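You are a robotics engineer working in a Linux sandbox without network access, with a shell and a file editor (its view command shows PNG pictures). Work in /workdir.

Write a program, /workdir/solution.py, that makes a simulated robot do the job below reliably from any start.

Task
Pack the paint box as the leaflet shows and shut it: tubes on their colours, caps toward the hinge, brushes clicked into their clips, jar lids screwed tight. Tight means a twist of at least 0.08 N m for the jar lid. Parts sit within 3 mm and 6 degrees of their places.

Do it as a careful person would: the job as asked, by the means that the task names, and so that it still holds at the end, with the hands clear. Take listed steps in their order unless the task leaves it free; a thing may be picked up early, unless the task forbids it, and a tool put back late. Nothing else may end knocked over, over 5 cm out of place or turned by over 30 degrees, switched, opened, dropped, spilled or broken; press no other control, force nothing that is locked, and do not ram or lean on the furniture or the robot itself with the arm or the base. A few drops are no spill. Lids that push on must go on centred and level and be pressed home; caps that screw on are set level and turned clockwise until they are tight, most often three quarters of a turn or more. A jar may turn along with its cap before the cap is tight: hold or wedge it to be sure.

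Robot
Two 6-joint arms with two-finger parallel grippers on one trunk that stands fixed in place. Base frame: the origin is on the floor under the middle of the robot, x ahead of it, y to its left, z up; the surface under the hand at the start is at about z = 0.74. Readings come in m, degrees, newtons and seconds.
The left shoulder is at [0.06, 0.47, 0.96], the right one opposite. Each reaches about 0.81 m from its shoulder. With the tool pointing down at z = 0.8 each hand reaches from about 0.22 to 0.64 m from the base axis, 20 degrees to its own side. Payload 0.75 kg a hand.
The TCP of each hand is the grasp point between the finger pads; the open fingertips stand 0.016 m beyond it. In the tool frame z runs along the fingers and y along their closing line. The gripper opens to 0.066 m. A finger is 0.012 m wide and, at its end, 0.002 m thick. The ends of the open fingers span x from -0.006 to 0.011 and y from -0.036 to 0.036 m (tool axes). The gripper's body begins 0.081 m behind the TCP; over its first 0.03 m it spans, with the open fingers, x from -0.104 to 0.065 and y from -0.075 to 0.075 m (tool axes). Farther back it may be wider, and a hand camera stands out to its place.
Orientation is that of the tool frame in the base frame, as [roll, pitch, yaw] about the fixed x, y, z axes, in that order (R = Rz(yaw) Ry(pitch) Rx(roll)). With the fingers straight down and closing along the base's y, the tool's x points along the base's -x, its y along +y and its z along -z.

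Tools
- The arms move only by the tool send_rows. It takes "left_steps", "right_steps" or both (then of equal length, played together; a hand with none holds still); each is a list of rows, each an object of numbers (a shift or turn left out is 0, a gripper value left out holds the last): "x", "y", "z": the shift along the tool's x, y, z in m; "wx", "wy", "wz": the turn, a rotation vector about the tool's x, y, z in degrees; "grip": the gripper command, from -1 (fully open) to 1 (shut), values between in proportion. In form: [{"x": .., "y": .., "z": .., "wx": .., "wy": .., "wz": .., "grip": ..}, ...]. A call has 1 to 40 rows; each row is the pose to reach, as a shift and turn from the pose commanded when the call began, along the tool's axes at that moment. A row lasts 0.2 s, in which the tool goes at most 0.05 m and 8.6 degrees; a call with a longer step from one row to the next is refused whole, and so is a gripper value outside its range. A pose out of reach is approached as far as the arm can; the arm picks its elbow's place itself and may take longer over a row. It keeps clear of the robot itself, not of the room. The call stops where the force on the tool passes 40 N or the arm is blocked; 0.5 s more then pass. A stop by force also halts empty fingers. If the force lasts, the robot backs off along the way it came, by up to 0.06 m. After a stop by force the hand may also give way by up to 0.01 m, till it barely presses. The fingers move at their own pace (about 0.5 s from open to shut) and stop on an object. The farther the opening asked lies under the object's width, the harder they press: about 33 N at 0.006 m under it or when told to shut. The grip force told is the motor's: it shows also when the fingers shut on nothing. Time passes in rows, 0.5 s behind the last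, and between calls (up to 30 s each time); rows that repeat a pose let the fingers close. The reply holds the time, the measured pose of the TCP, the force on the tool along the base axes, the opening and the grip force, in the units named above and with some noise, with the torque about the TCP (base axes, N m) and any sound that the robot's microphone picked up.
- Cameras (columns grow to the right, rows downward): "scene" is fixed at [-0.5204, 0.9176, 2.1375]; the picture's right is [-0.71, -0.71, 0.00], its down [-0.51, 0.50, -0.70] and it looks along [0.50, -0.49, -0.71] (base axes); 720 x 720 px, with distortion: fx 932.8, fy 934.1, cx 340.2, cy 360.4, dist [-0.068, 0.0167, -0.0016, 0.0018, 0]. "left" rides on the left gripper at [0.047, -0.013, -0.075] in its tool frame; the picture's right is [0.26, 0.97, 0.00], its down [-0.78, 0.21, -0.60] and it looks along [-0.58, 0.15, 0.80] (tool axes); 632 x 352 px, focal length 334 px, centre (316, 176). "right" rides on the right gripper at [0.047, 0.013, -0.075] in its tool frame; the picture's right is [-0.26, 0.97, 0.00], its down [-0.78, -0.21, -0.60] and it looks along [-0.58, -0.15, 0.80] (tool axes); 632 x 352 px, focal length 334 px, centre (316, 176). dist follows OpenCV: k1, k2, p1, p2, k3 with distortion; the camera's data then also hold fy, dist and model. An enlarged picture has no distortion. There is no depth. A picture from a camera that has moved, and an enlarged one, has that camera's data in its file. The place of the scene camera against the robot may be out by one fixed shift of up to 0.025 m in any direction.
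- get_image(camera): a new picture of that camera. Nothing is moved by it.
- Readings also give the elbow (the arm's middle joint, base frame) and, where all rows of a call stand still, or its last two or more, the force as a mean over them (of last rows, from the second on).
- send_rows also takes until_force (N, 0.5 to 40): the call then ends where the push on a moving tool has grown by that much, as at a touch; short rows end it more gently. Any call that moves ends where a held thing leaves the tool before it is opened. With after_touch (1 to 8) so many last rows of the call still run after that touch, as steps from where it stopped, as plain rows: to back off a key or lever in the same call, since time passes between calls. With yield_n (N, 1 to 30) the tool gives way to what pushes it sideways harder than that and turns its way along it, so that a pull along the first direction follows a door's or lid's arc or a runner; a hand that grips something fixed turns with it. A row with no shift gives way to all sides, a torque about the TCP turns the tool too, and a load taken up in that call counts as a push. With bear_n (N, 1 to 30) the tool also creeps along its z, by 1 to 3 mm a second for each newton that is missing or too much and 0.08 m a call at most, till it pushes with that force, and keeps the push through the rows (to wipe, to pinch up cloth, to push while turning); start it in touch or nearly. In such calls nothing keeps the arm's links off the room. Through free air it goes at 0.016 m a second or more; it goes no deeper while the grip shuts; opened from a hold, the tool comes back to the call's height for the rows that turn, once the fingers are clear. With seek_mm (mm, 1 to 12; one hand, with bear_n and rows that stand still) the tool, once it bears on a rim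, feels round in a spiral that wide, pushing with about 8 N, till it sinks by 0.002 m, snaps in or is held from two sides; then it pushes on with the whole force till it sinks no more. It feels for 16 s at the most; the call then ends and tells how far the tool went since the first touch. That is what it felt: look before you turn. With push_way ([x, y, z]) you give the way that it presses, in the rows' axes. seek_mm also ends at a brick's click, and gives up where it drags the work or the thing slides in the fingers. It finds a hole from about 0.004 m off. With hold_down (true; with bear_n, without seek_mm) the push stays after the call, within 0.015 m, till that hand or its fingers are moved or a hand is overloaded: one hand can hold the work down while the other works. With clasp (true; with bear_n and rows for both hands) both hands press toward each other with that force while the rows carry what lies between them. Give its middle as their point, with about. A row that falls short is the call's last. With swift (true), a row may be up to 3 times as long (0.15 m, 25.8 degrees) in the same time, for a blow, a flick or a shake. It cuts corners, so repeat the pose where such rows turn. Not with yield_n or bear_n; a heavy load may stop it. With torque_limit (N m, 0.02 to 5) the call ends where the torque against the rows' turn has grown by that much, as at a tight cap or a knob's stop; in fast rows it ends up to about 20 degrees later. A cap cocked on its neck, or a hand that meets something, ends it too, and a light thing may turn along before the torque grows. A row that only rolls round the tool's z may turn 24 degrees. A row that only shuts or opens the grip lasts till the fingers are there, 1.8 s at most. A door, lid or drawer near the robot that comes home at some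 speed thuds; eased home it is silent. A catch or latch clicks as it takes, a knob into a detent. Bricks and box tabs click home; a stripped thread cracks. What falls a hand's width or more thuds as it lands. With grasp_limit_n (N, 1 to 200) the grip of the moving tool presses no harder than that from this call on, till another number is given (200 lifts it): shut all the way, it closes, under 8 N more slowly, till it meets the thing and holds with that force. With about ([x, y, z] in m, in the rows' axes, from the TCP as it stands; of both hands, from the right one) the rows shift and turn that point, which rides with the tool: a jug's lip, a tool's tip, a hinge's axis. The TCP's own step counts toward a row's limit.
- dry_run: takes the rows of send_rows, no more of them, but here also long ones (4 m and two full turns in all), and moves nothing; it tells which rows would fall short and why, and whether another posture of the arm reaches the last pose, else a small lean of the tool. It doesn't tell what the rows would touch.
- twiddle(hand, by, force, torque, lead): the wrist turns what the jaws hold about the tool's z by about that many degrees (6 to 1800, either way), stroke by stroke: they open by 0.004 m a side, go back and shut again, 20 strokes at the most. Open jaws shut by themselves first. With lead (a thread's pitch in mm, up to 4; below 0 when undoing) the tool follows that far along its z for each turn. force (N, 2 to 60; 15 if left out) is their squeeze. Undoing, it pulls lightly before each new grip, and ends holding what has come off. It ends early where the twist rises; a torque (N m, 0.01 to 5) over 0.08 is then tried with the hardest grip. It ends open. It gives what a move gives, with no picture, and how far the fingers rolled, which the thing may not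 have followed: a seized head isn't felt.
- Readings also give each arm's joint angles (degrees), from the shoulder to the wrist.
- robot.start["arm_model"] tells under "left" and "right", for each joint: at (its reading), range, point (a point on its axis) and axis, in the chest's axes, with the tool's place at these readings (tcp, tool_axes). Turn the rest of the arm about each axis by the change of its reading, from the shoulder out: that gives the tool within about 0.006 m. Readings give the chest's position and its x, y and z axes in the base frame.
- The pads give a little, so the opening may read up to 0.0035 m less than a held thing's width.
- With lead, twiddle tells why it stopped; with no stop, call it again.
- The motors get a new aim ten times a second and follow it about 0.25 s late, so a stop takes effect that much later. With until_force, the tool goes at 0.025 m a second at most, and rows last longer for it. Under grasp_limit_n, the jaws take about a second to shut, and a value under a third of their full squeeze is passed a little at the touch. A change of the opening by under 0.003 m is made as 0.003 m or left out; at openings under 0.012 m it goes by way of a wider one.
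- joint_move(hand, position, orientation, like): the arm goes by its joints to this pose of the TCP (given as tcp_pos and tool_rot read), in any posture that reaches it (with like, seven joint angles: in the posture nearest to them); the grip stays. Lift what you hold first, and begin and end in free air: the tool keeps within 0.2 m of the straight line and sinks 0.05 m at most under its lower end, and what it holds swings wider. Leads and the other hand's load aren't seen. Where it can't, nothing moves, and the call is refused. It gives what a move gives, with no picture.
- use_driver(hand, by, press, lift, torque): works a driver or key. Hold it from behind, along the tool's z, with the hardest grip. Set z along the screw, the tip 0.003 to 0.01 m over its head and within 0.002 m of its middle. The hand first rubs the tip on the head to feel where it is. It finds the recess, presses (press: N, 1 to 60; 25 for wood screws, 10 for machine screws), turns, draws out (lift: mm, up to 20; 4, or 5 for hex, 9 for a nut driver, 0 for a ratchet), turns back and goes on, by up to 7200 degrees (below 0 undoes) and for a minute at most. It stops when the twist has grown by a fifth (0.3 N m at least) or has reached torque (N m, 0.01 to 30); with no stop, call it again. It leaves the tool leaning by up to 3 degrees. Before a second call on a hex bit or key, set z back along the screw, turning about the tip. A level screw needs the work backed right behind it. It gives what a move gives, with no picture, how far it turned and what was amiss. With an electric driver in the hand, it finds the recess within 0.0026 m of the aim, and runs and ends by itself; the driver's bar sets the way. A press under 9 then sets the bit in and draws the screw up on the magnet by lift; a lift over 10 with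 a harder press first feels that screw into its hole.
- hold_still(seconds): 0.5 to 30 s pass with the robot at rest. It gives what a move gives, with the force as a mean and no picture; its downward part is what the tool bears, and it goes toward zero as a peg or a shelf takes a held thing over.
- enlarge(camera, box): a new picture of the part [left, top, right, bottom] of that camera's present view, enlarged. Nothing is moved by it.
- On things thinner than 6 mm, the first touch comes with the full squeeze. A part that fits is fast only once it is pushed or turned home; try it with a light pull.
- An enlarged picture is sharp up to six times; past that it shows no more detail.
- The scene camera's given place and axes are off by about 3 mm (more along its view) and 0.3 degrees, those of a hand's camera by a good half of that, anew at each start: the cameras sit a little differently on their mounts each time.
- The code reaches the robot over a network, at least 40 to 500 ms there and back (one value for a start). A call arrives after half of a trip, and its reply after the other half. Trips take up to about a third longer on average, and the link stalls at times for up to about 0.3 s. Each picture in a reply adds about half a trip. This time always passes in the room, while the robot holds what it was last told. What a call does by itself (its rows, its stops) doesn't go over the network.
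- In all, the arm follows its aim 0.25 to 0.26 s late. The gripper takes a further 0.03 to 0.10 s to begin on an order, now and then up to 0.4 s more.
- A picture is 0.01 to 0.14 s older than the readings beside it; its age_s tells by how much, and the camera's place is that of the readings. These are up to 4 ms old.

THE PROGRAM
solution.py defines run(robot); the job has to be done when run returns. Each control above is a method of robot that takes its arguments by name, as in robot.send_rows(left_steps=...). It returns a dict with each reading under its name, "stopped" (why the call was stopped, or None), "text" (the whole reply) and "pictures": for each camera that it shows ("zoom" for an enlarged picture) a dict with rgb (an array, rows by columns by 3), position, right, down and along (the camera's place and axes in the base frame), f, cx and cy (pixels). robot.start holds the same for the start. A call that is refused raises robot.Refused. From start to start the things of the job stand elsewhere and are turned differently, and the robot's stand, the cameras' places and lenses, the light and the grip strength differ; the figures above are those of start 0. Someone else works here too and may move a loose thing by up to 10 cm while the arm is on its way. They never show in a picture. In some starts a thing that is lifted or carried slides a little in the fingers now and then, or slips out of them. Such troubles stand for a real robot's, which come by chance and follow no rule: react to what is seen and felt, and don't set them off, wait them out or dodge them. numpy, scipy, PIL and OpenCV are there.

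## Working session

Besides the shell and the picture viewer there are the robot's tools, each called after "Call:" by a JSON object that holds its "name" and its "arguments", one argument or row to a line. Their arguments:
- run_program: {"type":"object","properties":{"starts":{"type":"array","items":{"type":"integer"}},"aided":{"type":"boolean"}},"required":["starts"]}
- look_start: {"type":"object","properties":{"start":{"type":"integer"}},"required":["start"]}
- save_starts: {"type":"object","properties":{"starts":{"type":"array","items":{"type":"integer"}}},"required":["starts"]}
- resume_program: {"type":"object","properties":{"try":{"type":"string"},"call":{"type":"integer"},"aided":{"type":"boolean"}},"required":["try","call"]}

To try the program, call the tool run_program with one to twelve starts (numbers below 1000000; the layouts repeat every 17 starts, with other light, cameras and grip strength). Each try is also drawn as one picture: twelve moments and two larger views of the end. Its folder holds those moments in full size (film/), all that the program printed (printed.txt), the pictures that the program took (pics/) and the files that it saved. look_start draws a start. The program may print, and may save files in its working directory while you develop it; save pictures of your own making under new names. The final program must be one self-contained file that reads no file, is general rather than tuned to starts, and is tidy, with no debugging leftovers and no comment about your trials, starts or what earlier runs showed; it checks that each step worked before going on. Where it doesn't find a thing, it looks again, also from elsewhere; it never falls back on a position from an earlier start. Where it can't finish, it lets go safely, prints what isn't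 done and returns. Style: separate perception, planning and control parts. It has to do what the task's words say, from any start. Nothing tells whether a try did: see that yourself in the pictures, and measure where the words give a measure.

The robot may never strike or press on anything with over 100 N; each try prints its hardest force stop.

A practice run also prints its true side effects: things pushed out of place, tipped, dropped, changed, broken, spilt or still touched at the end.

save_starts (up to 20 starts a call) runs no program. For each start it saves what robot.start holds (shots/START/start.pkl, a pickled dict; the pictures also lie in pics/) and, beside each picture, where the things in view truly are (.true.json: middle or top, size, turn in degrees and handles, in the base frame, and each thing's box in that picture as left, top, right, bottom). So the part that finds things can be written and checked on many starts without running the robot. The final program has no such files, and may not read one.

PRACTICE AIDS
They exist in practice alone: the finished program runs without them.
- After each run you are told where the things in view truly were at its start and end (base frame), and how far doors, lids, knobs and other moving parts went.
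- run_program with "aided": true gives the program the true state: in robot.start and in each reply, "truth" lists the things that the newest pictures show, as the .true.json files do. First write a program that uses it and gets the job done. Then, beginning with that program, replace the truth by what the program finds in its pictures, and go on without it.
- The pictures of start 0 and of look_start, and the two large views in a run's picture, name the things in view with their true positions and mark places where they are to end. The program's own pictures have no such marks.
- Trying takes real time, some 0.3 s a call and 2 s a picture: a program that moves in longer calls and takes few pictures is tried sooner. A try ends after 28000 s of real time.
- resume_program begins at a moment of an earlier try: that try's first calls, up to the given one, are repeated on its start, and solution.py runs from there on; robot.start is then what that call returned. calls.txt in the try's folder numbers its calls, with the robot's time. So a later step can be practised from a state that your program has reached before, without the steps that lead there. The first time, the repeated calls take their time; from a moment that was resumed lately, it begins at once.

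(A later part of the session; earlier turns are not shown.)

```bash
cd /workdir && ls -la . src dev && cat dev/mk.sh && cat src/00_geometry.py src/10_shapes.py
```

```text
.:
total 68
drwxr-xr-x  9 agent agent  4096 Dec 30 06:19 .
drwxr-xr-x 22 root  root   4096 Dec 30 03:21 ..
drwxr-xr-x  2 agent agent  4096 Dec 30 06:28 dev
drwxr-xr-x  2 agent agent  4096 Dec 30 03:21 pics
drwxr-xr-x 24 agent agent  4096 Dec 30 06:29 runs
drwxr-xr-x 19 agent agent  4096 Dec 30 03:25 shots
-rw-r--r--  1 agent agent 21743 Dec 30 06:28 solution.py
drwxr-xr-x  2 agent agent  4096 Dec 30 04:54 src
drwxr-xr-x  3 agent agent  4096 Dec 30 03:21 start0
drwxr-xr-x  2 agent agent  4096 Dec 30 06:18 tmp

dev:
total 116
drwxr-xr-x 2 agent agent 4096 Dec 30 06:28 .
drwxr-xr-x 9 agent agent 4096 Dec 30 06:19 ..
-rw-r--r-- 1 agent agent  591 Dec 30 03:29 e1.py
-rw-r--r-- 1 agent agent 1477 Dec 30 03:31 e2.py
-rw-r--r-- 1 agent agent  995 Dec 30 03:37 e3.py
-rw-r--r-- 1 agent agent 1560 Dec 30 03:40 e4.py
-rw-r--r-- 1 agent agent  715 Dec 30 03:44 e5.py
-rw-r--r-- 1 agent agent 1627 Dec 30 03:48 e6.py
-rw-r--r-- 1 agent agent 7249 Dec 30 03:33 fitbox.py
-rw-r--r-- 1 agent agent 1361 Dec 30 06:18 kfit.py
-rw-r--r-- 1 agent agent  831 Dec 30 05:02 lagfit.py
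-rw-r--r-- 1 agent agent 5263 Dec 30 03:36 lib0.py
-rw-r--r-- 1 agent agent 1481 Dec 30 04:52 meas.py
-rwxr-xr-x 1 agent agent   44 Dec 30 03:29 mk.sh
-rw-r--r-- 1 agent agent  736 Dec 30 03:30 mont.py
-rw-r--r-- 1 agent agent  908 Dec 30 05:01 plot.py
-rw-r--r-- 1 agent agent 1522 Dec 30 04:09 plotlay.py
-rw-r--r-- 1 agent agent 1166 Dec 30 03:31 util.py
-rw-r--r-- 1 agent agent 1007 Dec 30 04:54 x1.py
-rw-r--r-- 1 agent agent 1092 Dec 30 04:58 x2.py
-rw-r--r-- 1 agent agent 1224 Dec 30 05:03 x3.py
-rw-r--r-- 1 agent agent 3018 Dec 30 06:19 x4.py
-rw-r--r-- 1 agent agent 3267 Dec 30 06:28 x5.py
-rw-r--r-- 1 agent agent 4911 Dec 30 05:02 x_arm.py
-rw-r--r-- 1 agent agent 5372 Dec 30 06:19 x_plan.py

src:
total 20
drwxr-xr-x 2 agent agent 4096 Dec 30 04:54 .
drwxr-xr-x 9 agent agent 4096 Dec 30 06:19 ..
-rw-r--r-- 1 agent agent 4485 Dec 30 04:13 00_geometry.py
-rw-r--r-- 1 agent agent 3708 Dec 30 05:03 10_shapes.py
#!/bin/bash
cat "$@" > /workdir/solution.py
"""Packs the paint box as its leaflet shows and shuts it.

Lengths are in millimetres and angles in degrees; a pose is a 4 x 4 matrix in the base frame.
The file has five parts: geometry and shapes, perception, planning, control, and the job.
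"""
import itertools
import math
from dataclasses import dataclass, field

import cv2
import numpy as np
from scipy import ndimage
from scipy.spatial import ConvexHull
from scipy.spatial.transform import Rotation

# ======================================================================================
# Geometry
# ======================================================================================

X, Y, Z = np.eye(3)
DOWN = np.diag([-1.0, 1.0, -1.0])
TABLE = 740.0
SIDES = ("left", "right")


class Trouble(Exception):
    """A step did not work; it may be tried anew after a fresh look."""


def turn(vector):
    """The rotation matrix of a rotation vector."""
    return cv2.Rodrigues(np.radians(np.asarray(vector, float)))[0]


def turn_of(rotation):
    """The rotation vector of a rotation matrix."""
    return Rotation.from_matrix(rotation[:3, :3]).as_rotvec(degrees=True)


def pose(place=(0, 0, 0), rotation=None):
    result = np.eye(4)
    result[:3, 3] = place
    if rotation is not None:
        result[:3, :3] = rotation
    return result


def level_pose(x, y, z, yaw):
    return pose((x, y, z), turn(Z * yaw))


def yaw_of(frame):
    return math.degrees(math.atan2(frame[1, 0] - frame[0, 1], frame[0, 0] + frame[1, 1]))


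def inverse(frame):
    return pose(-frame[:3, :3].T @ frame[:3, 3], frame[:3, :3].T)


def apply(frame, points):
    return np.asarray(points, float) @ frame[:3, :3].T + frame[:3, 3]


def shifted(frame, shift):
    return pose(frame[:3, 3] + shift, frame[:3, :3])


def motion(six):
    """The pose of a shift and a rotation vector."""
    return pose(six[:3], turn(six[3:]))


def six_of(frame):
    return np.r_[frame[:3, 3], turn_of(frame)]


def between(start, end, share):
    return start @ motion(six_of(inverse(start) @ end) * share)


def gap(first, second):
    """Distance and angle between two poses."""
    six = six_of(inverse(first) @ second)
    return norm(six[:3]), norm(six[3:])


def norm(vectors):
    return np.linalg.norm(vectors, axis=-1)


def unit(vectors):
    return vectors / np.maximum(norm(vectors), 1e-12)[..., None]


def wrap(angle, period=360.0):
    return (angle + period / 2) % period - period / 2


def angle_between(first, second):
    return math.degrees(math.acos(np.clip(unit(first) @ unit(second), -1, 1)))


SHOULDER = {"left": np.array([60.0, 470.0, 960.0]), "right": np.array([60.0, -470.0, 960.0])}
UPPER_ARM = np.array([60.0, 0.0, 300.0])
FOREARM = 300.0
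HAND_LENGTH = 200.0
JOINT_LOW = np.array([-170.0, -60.0, 22.0, -75.0, 14.0, -168.0])
JOINT_HIGH = np.array([170.0, 65.0, 165.0, 75.0, 121.0, 168.0])


def arm_frames(side, joints):
    """Elbow, wrist and tool pose at joints (swing, shoulder, elbow, roll, pitch, spin)."""
    upper = turn(Z * joints[0]) @ turn(Y * joints[1])
    fore = upper @ turn(Y * joints[2])
    hand = fore @ turn(Z * joints[3]) @ turn(Y * joints[4]) @ turn(Z * joints[5])
    elbow = SHOULDER[side] + upper @ UPPER_ARM
    wrist = elbow + fore[:, 2] * FOREARM
    return elbow, wrist, pose(wrist + hand[:, 2] * HAND_LENGTH, hand)


def tool_at(side, joints):
    return arm_frames(side, joints)[2]


def joints_at(side, tool):
    """The elbow-up joints for a tool pose; the arm is stretched if the pose is too far."""
    wrist = tool[:3, 3] - tool[:3, 2] * HAND_LENGTH - SHOULDER[side]
    upper, offset = norm(UPPER_ARM), math.atan2(UPPER_ARM[0], UPPER_ARM[2])
    cosine = (wrist @ wrist - upper ** 2 - FOREARM ** 2) / (2 * upper * FOREARM)
    bend = math.acos(min(1.0, max(-1.0, cosine)))
    lean = math.atan2(math.hypot(wrist[0], wrist[1]), wrist[2])
    lean -= math.atan2(FOREARM * math.sin(bend), upper + FOREARM * math.cos(bend))
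    arm = np.degrees([math.atan2(wrist[1], wrist[0]), lean - offset, bend + offset])
    hand = (turn(Z * arm[0]) @ turn(Y * (arm[1] + arm[2]))).T @ tool[:3, :3]
    return np.r_[arm, np.degrees([math.atan2(hand[1, 2], hand[0, 2]),
                                  math.acos(min(1.0, max(-1.0, hand[2, 2]))),
                                  math.atan2(hand[2, 1], -hand[2, 0])])]


def joint_room(joints):
    """Degrees left to the nearest limit of the working range; negative outside it."""
    return min((joints - JOINT_LOW).min(), (JOINT_HIGH - joints).min())

# ======================================================================================
# Shapes. The box's own frame lies under its middle: x toward the jars, y toward the hinge.
# ======================================================================================

TUBE_COLOURS = ("white", "yellow", "orange", "red", "purple", "blue", "green")
BRUSH_RADIUS = {"red": 3.5, "blue": 4.5, "black": 5.5}
SLOT_X = -125.0 + 33.0 * np.arange(7)
DIVIDER_X = SLOT_X + 16.5
CLIP_X = (-67.0, 13.0)
CLIP_Y = 26.1 + 27.0 * np.arange(3)
POCKETS = ((117.0, -67.0, 17.6), (117.0, -14.0, 17.6), (117.0, 55.0, 25.6))
BOX_HALF = (148.0, 110.5)
FLOOR, RIM, POCKET_TOP = 8.0, 36.0, 19.0
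HINGE = np.array([0.0, 111.3, RIM])
COVER_OPEN = 105.0
FINGERTIP = 16.0
WIDE = 66.0


@dataclass(eq=False)
class Piece:
    """A convex piece of a thing, of one colour."""
    corners: np.ndarray
    colour: str


def block(xs, ys, zs, colour):
    return Piece(np.array(list(itertools.product(xs, ys, zs)), float), colour)


def frame_of_blocks(x, y, half_x, half_y, wall, zs):
    """Four walls round an opening."""
    return [block((x + s * half_x, x + s * (half_x + wall)), (y - half_y, y + half_y), zs, "wood") for s in (-1, 1)] + \
           [block((x - half_x - wall, x + half_x + wall), (y + s * half_y, y + s * (half_y + wall)), zs, "wood")
            for s in (-1, 1)]


def cover_at(angle):
    """The pose of the box's lid in the box's frame."""
    return pose(HINGE, turn(-X * angle)) @ pose(-HINGE)


BOX_WALLS = frame_of_blocks(0, 0, 140, 102.5, 8, (0, RIM))
BOX_FITTINGS = [block((-140, 89), (1.25, 6.25), (FLOOR, 22), "wood")] + \
               [block((x - 1.5, x + 1.5), (-102.5, 1.25), (FLOOR, 17), "wood") for x in DIVIDER_X] + \
               [wall for x, y, half in POCKETS for wall in frame_of_blocks(x, y, 17.6, half, 3, (FLOOR, POCKET_TOP))]
BOX_CLIPS = [block((x - 4, x + 4), (y - radius - 2.3, y + radius + 2.3), (FLOOR, 23 + radius), "brass")
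             for x in CLIP_X for y, radius in zip(CLIP_Y, BRUSH_RADIUS.values())]
BOX_FLOOR = [block((-140, 140), (-102.5, 102.5), (0, FLOOR), "wood")]
BOX_HANDLE = [block((-48, 48), (-132, -110.5), (14, 24), "brown")]
COVER = frame_of_blocks(0, 0, 140, 102.5, 8, (RIM, 56)) + \
        [block((-148, 148), (-110.5, 110.5), (54, 60), "wood"), block((-14, 14), (-122, -110.5), (44, 56), "brass")]
REST = [block((x - 6.5, x + 6.5), (-57, 57), (0, 12), "white") for x in (-42, 42)] + \
       [block((x - 5.5, x + 5.5), (y - 5.5, y + 5.5), (12, 20), "white")
        for x in (-42, 42) for y in (-50, -16.7, 16.7, 50)] + [block((-36, 36), (-10, 10), (0, 4), "white")]
HALF_SIZE = {"tube": (13.5, 49, 9.5), "jar": (17, 17, 18), "tin": (17, 25, 19), "lid": (17, 17, 5)}


def half_size(kind, colour):
    return np.array(HALF_SIZE[kind] if kind in HALF_SIZE else (105, BRUSH_RADIUS[colour], BRUSH_RADIUS[colour]), float)


def hand_balls(opening):
    """Balls (x, y, z, radius) that cover the hand, with a margin that grows away from the tips."""
    balls = []
    for up in (0, 3, 6, 10, 14, 19, 25, 32, 40, 48, 56, 68, 80):
        xs = np.linspace(-np.interp(up, (0, 56, 68), (5, 26, 29)), np.interp(up, (0, 56, 68), (5, 19, 29)), 3)
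        for spread in (0.085 * up, 1 + 0.43 * min(up, 52)):
            balls += [(x, s * (opening / 2 + spread), FINGERTIP - up, 0.05 * up) for x in xs for s in (-1, 1)]
    balls += [(x, y, -89, 22) for x in (-20, 16) for y in (-61, -41, -20, 0, 20, 41, 61)]
    balls += [(50, y, -83, 22) for y in (-20, 0, 20)]
    balls += [(x, y, z, 24) for x in (-98, -76) for y in (-9, 9) for z in (-116, -130)]
    balls += [(-45, 0, -135, 28), (0, 0, -120, 40), (0, 0, -160, 40), (0, 0, -200, 40)]
    return np.array(balls, float)
```

```bash
cd /workdir && cat dev/x_arm.py dev/x_plan.py
```

```text
import pickle
np.set_printoptions(precision=2, suppress=True, linewidth=170)
class Link:
    def __init__(s,robot): s.robot=robot; s.last=robot.start; s.n=0; s.log=[]; s.lags=[]
    def call(s,name,tag=None,**k):
        r=getattr(s.robot,name)(**k); s.n+=1
        if 'left_tcp_pos' in r: s.last=r
        if 'truth' in r: s.truth=r['truth']
        s.log.append(dict(n=s.n,name=name,tag=tag,args=k,state={a:b for a,b in s.last.items() if a not in('pictures','truth')},truth=r.get('truth') if r.get('pictures') else None))
        s.notes=[l[:170] for l in r['text'].split('\n') if not l.startswith(('left_','right_','chest','time',"left j","right j","stops so"))]
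        if s.notes and not r.get('pictures'): print("   !",s.n,name,s.notes)
        return r
    def pic(s,c,tag=None): return s.call('get_image',tag=tag,camera=c)
    def save(s): pickle.dump((s.log,s.lags),open('log.pkl','wb'))
    def find(s,name,near=None,cam='scene'):
        if cam: s.pic(cam)
        ts=[t for t in s.truth if t['name']==name]
        if near is not None: ts.sort(key=lambda t:norm(np.array(t['centre'])*1e3-near))
        t=ts[0]; T=level_pose(*np.array(t['centre'])*1e3,t['yaw']); s.t=t
        return T@pose((0,10.7,-18)) if name=='paint box' else T
class Arm:
    def __init__(s,link,side):
        s.link=link; s.side=side; s.sense=np.ones(6)
        s.th=np.array([[0,.18,0,0],[-1.1,1.05,-.35,.12],[-.15,.35,.1,.1],[0,.15,0,0],[0,.22,.1,0],[0,.2,0,0]]); s.cov=np.array([np.diag(np.array([.3,.12,.1,.05])**2)]*6)
        s.aim=s.T
    def feat(s,q):
        a,b,c=np.radians([q[1],q[1]+q[2],q[1]+q[2]+q[4]]); e=.6*np.cos(a)+3*np.sin(a); f=3*np.sin(b); h=2*np.sin(c)
        t=np.array([0,e+.55*f+.2*h-3.3,f+.4*h-2.3,0,h,0]); return np.c_[np.ones(6),s.sense,t,t*s.sense]
    def rd(s,k): return s.link.last[s.side+'_'+k]
    @property
    def T(s): return pose(np.array(s.rd('tcp_pos'))*1e3,Rotation.from_euler('xyz',s.rd('tool_rot'),degrees=True).as_matrix())
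    @property
    def q(s): return joints_at(s.side,s.T)
    def lagnow(s,q): return (s.feat(q)*s.th).sum(1)
    def sync(s,T=None):
        s.aim=s.T if T is None else T
        s.link.call('joint_move',hand=s.side,position=list(s.aim[:3,3]/1e3),orientation=list(Rotation.from_matrix(s.aim[:3,:3]).as_euler('xyz',degrees=True)))
    def rows(s,aims,grip=None,**k):
        for i in range(0,len(aims),40):
            rows=[]
            for A in aims[i:i+40]:
                v=six_of(inverse(s.aim)@A); row=dict(zip(('x','y','z','wx','wy','wz'),map(float,np.r_[v[:3]/1e3,v[3:]])))
                if grip is not None: row['grip']=float(np.clip(1-grip/33,-1,1))
                rows.append(row)
            r=s.link.call('send_rows',**{s.side+'_steps':rows},**k); s.aim=A
            if r["stopped"] or "out of reach" in r["text"]: s.aim=s.T; break
        return r
    def guess(s): s.aim=tool_at(s.side,s.q+s.lagnow(s.q))
    def follow(s,path,grip=None,step=40,learn=True,hold=1,**k):
        q=s.q; cmd=joints_at(s.side,s.aim); aims=[]; run=np.zeros(6); last=s.aim
        for t in path:
            d=t-q; mv=np.abs(d)>np.array([.04,.06,.08,.12,.1,.15]); new=np.where(mv,np.sign(d),s.sense); run=np.where(new==s.sense,run,0)+np.abs(d)*mv; s.sense=new
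            nxt=np.where(mv,t+s.lagnow(t),cmd); q=np.where(mv,t,q); A=tool_at(s.side,nxt); dd,da=gap(last,A)
            n=max(1,math.ceil(max(dd/step*1.15,da/7,np.abs(nxt-cmd).max()/8)))
            aims+=[tool_at(s.side,cmd+(nxt-cmd)*i/n) for i in range(1,n+1)]; cmd=nxt; last=A
        r=s.rows(aims+[aims[-1]]*hold,grip,**k)
        if learn and not r['stopped']:
            lag=cmd-s.q; s.link.lags.append((s.side,s.q,s.sense.copy(),run,lag,step))
            for j in range(6):
                if run[j]>.1:
                    f=s.feat(s.q)[j]; P=s.cov[j]; P[0,0]+=.04**2; K=P@f/(f@P@f+.17**2); s.th[j]+=K*(lag[j]-f@s.th[j]); s.cov[j]=P-np.outer(K,f@P)
        return r
    def joint(s,T,**k): return s.follow([joints_at(s.side,T)],**k)
    def line(s,T,step=20,**k):
        A=s.T; dd,da=gap(A,T); n=max(1,math.ceil(max(dd/step*1.3,da/5)))
        assert joint_room(joints_at(s.side,T))>-4,joints_at(s.side,T)
        return s.follow([joints_at(s.side,between(A,T,i/n)) for i in range(1,n+1)],step=max(step,25),**k)
    def fine(s,T,n=3,tol=.7,**k):
        errs=[]
        for i in range(n+1):
            errs.append((s.T[:3,3]-T[:3,3]).round(1).tolist())
            if gap(s.T,T)[0]<tol or i==n: break
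            s.line(T,**k)
        print('   fine',s.link.n,errs)
    def grip(s,w,**k): return s.rows([s.aim]*2,w,**k)
    def say(s,msg,T=None): print(s.link.n,msg,'p',s.T[:3,3] if T is None else s.T[:3,3]-T[:3,3],'F',s.rd('contact_force'),'T',s.rd('wrist_torque'),'w',s.rd('grip_width'),s.rd('finger_force'))
def best(side,Ts): return max(Ts,key=lambda T:min(joint_room(joints_at(side,T)),20)-abs(joints_at(side,T)[5])*.01)
def rel(B,T): v=six_of(inverse(B)@T); return v.round(1)
class Solids:
    def __init__(self):
        self.axes, self.middles, self.halves = np.zeros((0, 3, 3)), np.zeros((0, 3)), np.zeros((0, 3))
    def add(self, frame, pieces):
        for piece in pieces:
            low, high = piece.corners.min(0), piece.corners.max(0)
            self.axes = np.r_[self.axes, frame[None, :3, :3]]
            self.middles = np.r_[self.middles, apply(frame, (low + high) / 2)[None]]
            self.halves = np.r_[self.halves, (high - low)[None] / 2]
        return self
    def clearance(self, balls):
        beyond = np.abs((balls[None, :, :3] - self.middles[:, None]) @ self.axes) - self.halves[:, None]
        return float((norm(np.maximum(beyond, 0)) + np.minimum(beyond.max(2), 0) - balls[:, 3]).min())
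def arm_balls(side, joints, hand):
    elbow, wrist, tool = arm_frames(side, joints)
    forearm = np.c_[wrist + np.outer(np.linspace(0.1, 1, 8), elbow - wrist), np.full(8, 40.0)]
    return np.r_[np.c_[apply(tool, hand[:, :3]), hand[:, 3]], forearm]
def stepped(start, end):
    count = max(1, math.ceil(np.abs((end - start) / (1.5, 1.5, 1.5, 4, 4, 7)).max()))
    return start + np.outer(np.arange(1, count + 1) / count, end - start)
def route(side, start, end, hand, solids):
    room = lambda q: solids.clearance(arm_balls(side, q, hand))
    margin = min(20, 0.7 * room(start), 0.7 * room(end))
    def aside(q, up, back):
        tool = tool_at(side, q)
        return joints_at(side, shifted(tool, Z * up + back * unit((SHOULDER[side] - tool[:3, 3]) * (1, 1, 0))))
    ways = [[start, end]]
    moves = list(itertools.product((0, 50, 120, 200), (0, 70, 150, 230)))
    for a, b in itertools.product(moves, moves): ways.append([start, aside(start, *a), aside(end, *b), end])
    ways.sort(key=lambda w: sum(norm((b - a) * (1, 1, 1, .3, .3, .1)) for a, b in zip(w, w[1:])))
    for way in ways:
        if all(joint_room(q) > -3 for q in way[1:-1]) and all(room(q) >= margin for a, b in zip(way, way[1:]) for q in stepped(a, b)): return way[1:]
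    raise Trouble('no way %.1f %.1f'%(room(start),room(end)))
def world(L,skip=None,cover=COVER_OPEN):
    S=Solids().add(np.eye(4),[block((-500,1500),(-1000,1000),(0,TABLE),'')])
    for t in L.truth:
        if 'size' not in t or norm(np.array(t['centre'])*1e3-(skip if skip is not None else 0))<4: continue
        T=level_pose(*np.array(t['centre'])*1e3,t['yaw']); h=np.array(t['size'])*500
        if t['name']=='paint box': B=T@pose((0,10.7,-18)); S.add(B,BOX_WALLS); S.add(B@cover_at(cover),COVER)
        else: S.add(T,[block(*zip(-h,h),'')])
    return S
def travel(a,T,width=66,held=None,grip=None,cover=COVER_OPEN):
    L=a.link; hand=hand_balls(width); L.pic('scene')
    if held is not None:
        P=L.find(held,a.T[:3,3],None); h=np.array(L.t['size'])*500; pts=np.array(list(itertools.product(*[np.linspace(-v,v,max(2,int(v/8))) for v in h])))
        hand=np.r_[hand,np.c_[apply(inverse(a.T)@P,pts),np.zeros(len(pts))]]
    assert joint_room(joints_at(a.side,T))>-3,joints_at(a.side,T)
    a.follow(route(a.side,a.q,joints_at(a.side,T),hand,world(L,None if held is None else P[:3,3],cover)),grip=grip)
def carry_to(a,name,goal,hand,up,period=360):
    L=a.link; T=shifted(goal@inverse(hand),Z*up)
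    travel(a,shifted(T,Z*25),30,name); a.line(T)
    for i in range(3):
        P=L.find(name,goal[:3,3],a.side); e=goal[:3,3]+Z*up-P[:3,3]; dy=wrap(yaw_of(goal)-yaw_of(P),period)
        print('   over',e,round(dy),L.t['tilt'])
        if norm(e)<1.2 and abs(dy)<1 or i==2: break
        T=pose(a.T[:3,3]+e,turn(Z*dy)@a.T[:3,:3]); a.fine(T)
    return shifted(a.T,-Z*up+e)
def pick(a,name,G,width,force,near=None):
    L=a.link
    P=L.find(name,near); travel(a,shifted(P@G,Z*70),grip=width)
    T=P@G; a.line(shifted(T,Z*25)); a.fine(shifted(T,Z*25))
    P2=L.find(name,P[:3,3],a.side)
    if gap(P,P2)[0]>2: print('MOVED',rel(P,P2)); a.line(shifted(T,Z*70)); return pick(a,name,G,width,force,P2[:3,3])
    a.line(T,step=8); a.say('down',T); a.grip(0,grasp_limit_n=force); a.say('shut',T); P2=L.find(name,P[:3,3],a.side); print('   moved',rel(P,P2),L.t['tilt'])
    a.line(shifted(T,Z*60)); P2=L.find(name,a.T[:3,3],a.side); print('   held',rel(a.T@inverse(G),P2),L.t['tilt'])
def choose(a,P,goal,Gs,w):
    S=world(a.link,P[:3,3]); hand=hand_balls(w); out=[]
    for G in Gs:
        qs=[joints_at(a.side,shifted(F@G,Z*u)) for F in(P,goal) for u in(0,70)]
        out.append((min(min(joint_room(q) for q in qs),6)+min(3,*[S.clearance(arm_balls(a.side,q,hand)) for q in qs])*2-angle_between(G[:3,2],-Z)*.05,G))
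    s,G=max(out,key=lambda o:o[0]); print('== score',round(s,1),'tilt',G[:3,2],joints_at(a.side,goal@G)); return G
def tip(p,R): return pose(p,R)@pose((0,0,-16))
def begin(robot):
    L=Link(robot); A={s:Arm(L,s) for s in SIDES}
    for s in SIDES: A[s].sync()
    return L,A
def park(a): travel(a,pose((280,450 if a.side=='left' else -450,950),DOWN))
KJ=np.array([.75,4.6,3.96,.175,.65,.18])
def jac(side,q):
    T=tool_at(side,q); return np.array([(tool_at(side,q+e*.01)[:3,3]-T[:3,3])/1e3/np.radians(.01) for e in np.eye(6)]).T
def press(a,base,f0,f1,n=3):
    J=jac(a.side,a.q); return a.rows([tool_at(a.side,base+J.T@(np.array(f0)+(np.array(f1)-np.array(f0))*min(1,i/n))/KJ) for i in range(1,n+2)])
def where(a,name,goal,msg):
    L=a.link; P=L.find(name,goal[:3,3],a.side); print('  ',msg,rel(goal,P),L.t['tilt'],L.t['foot_top_z']); return P
```

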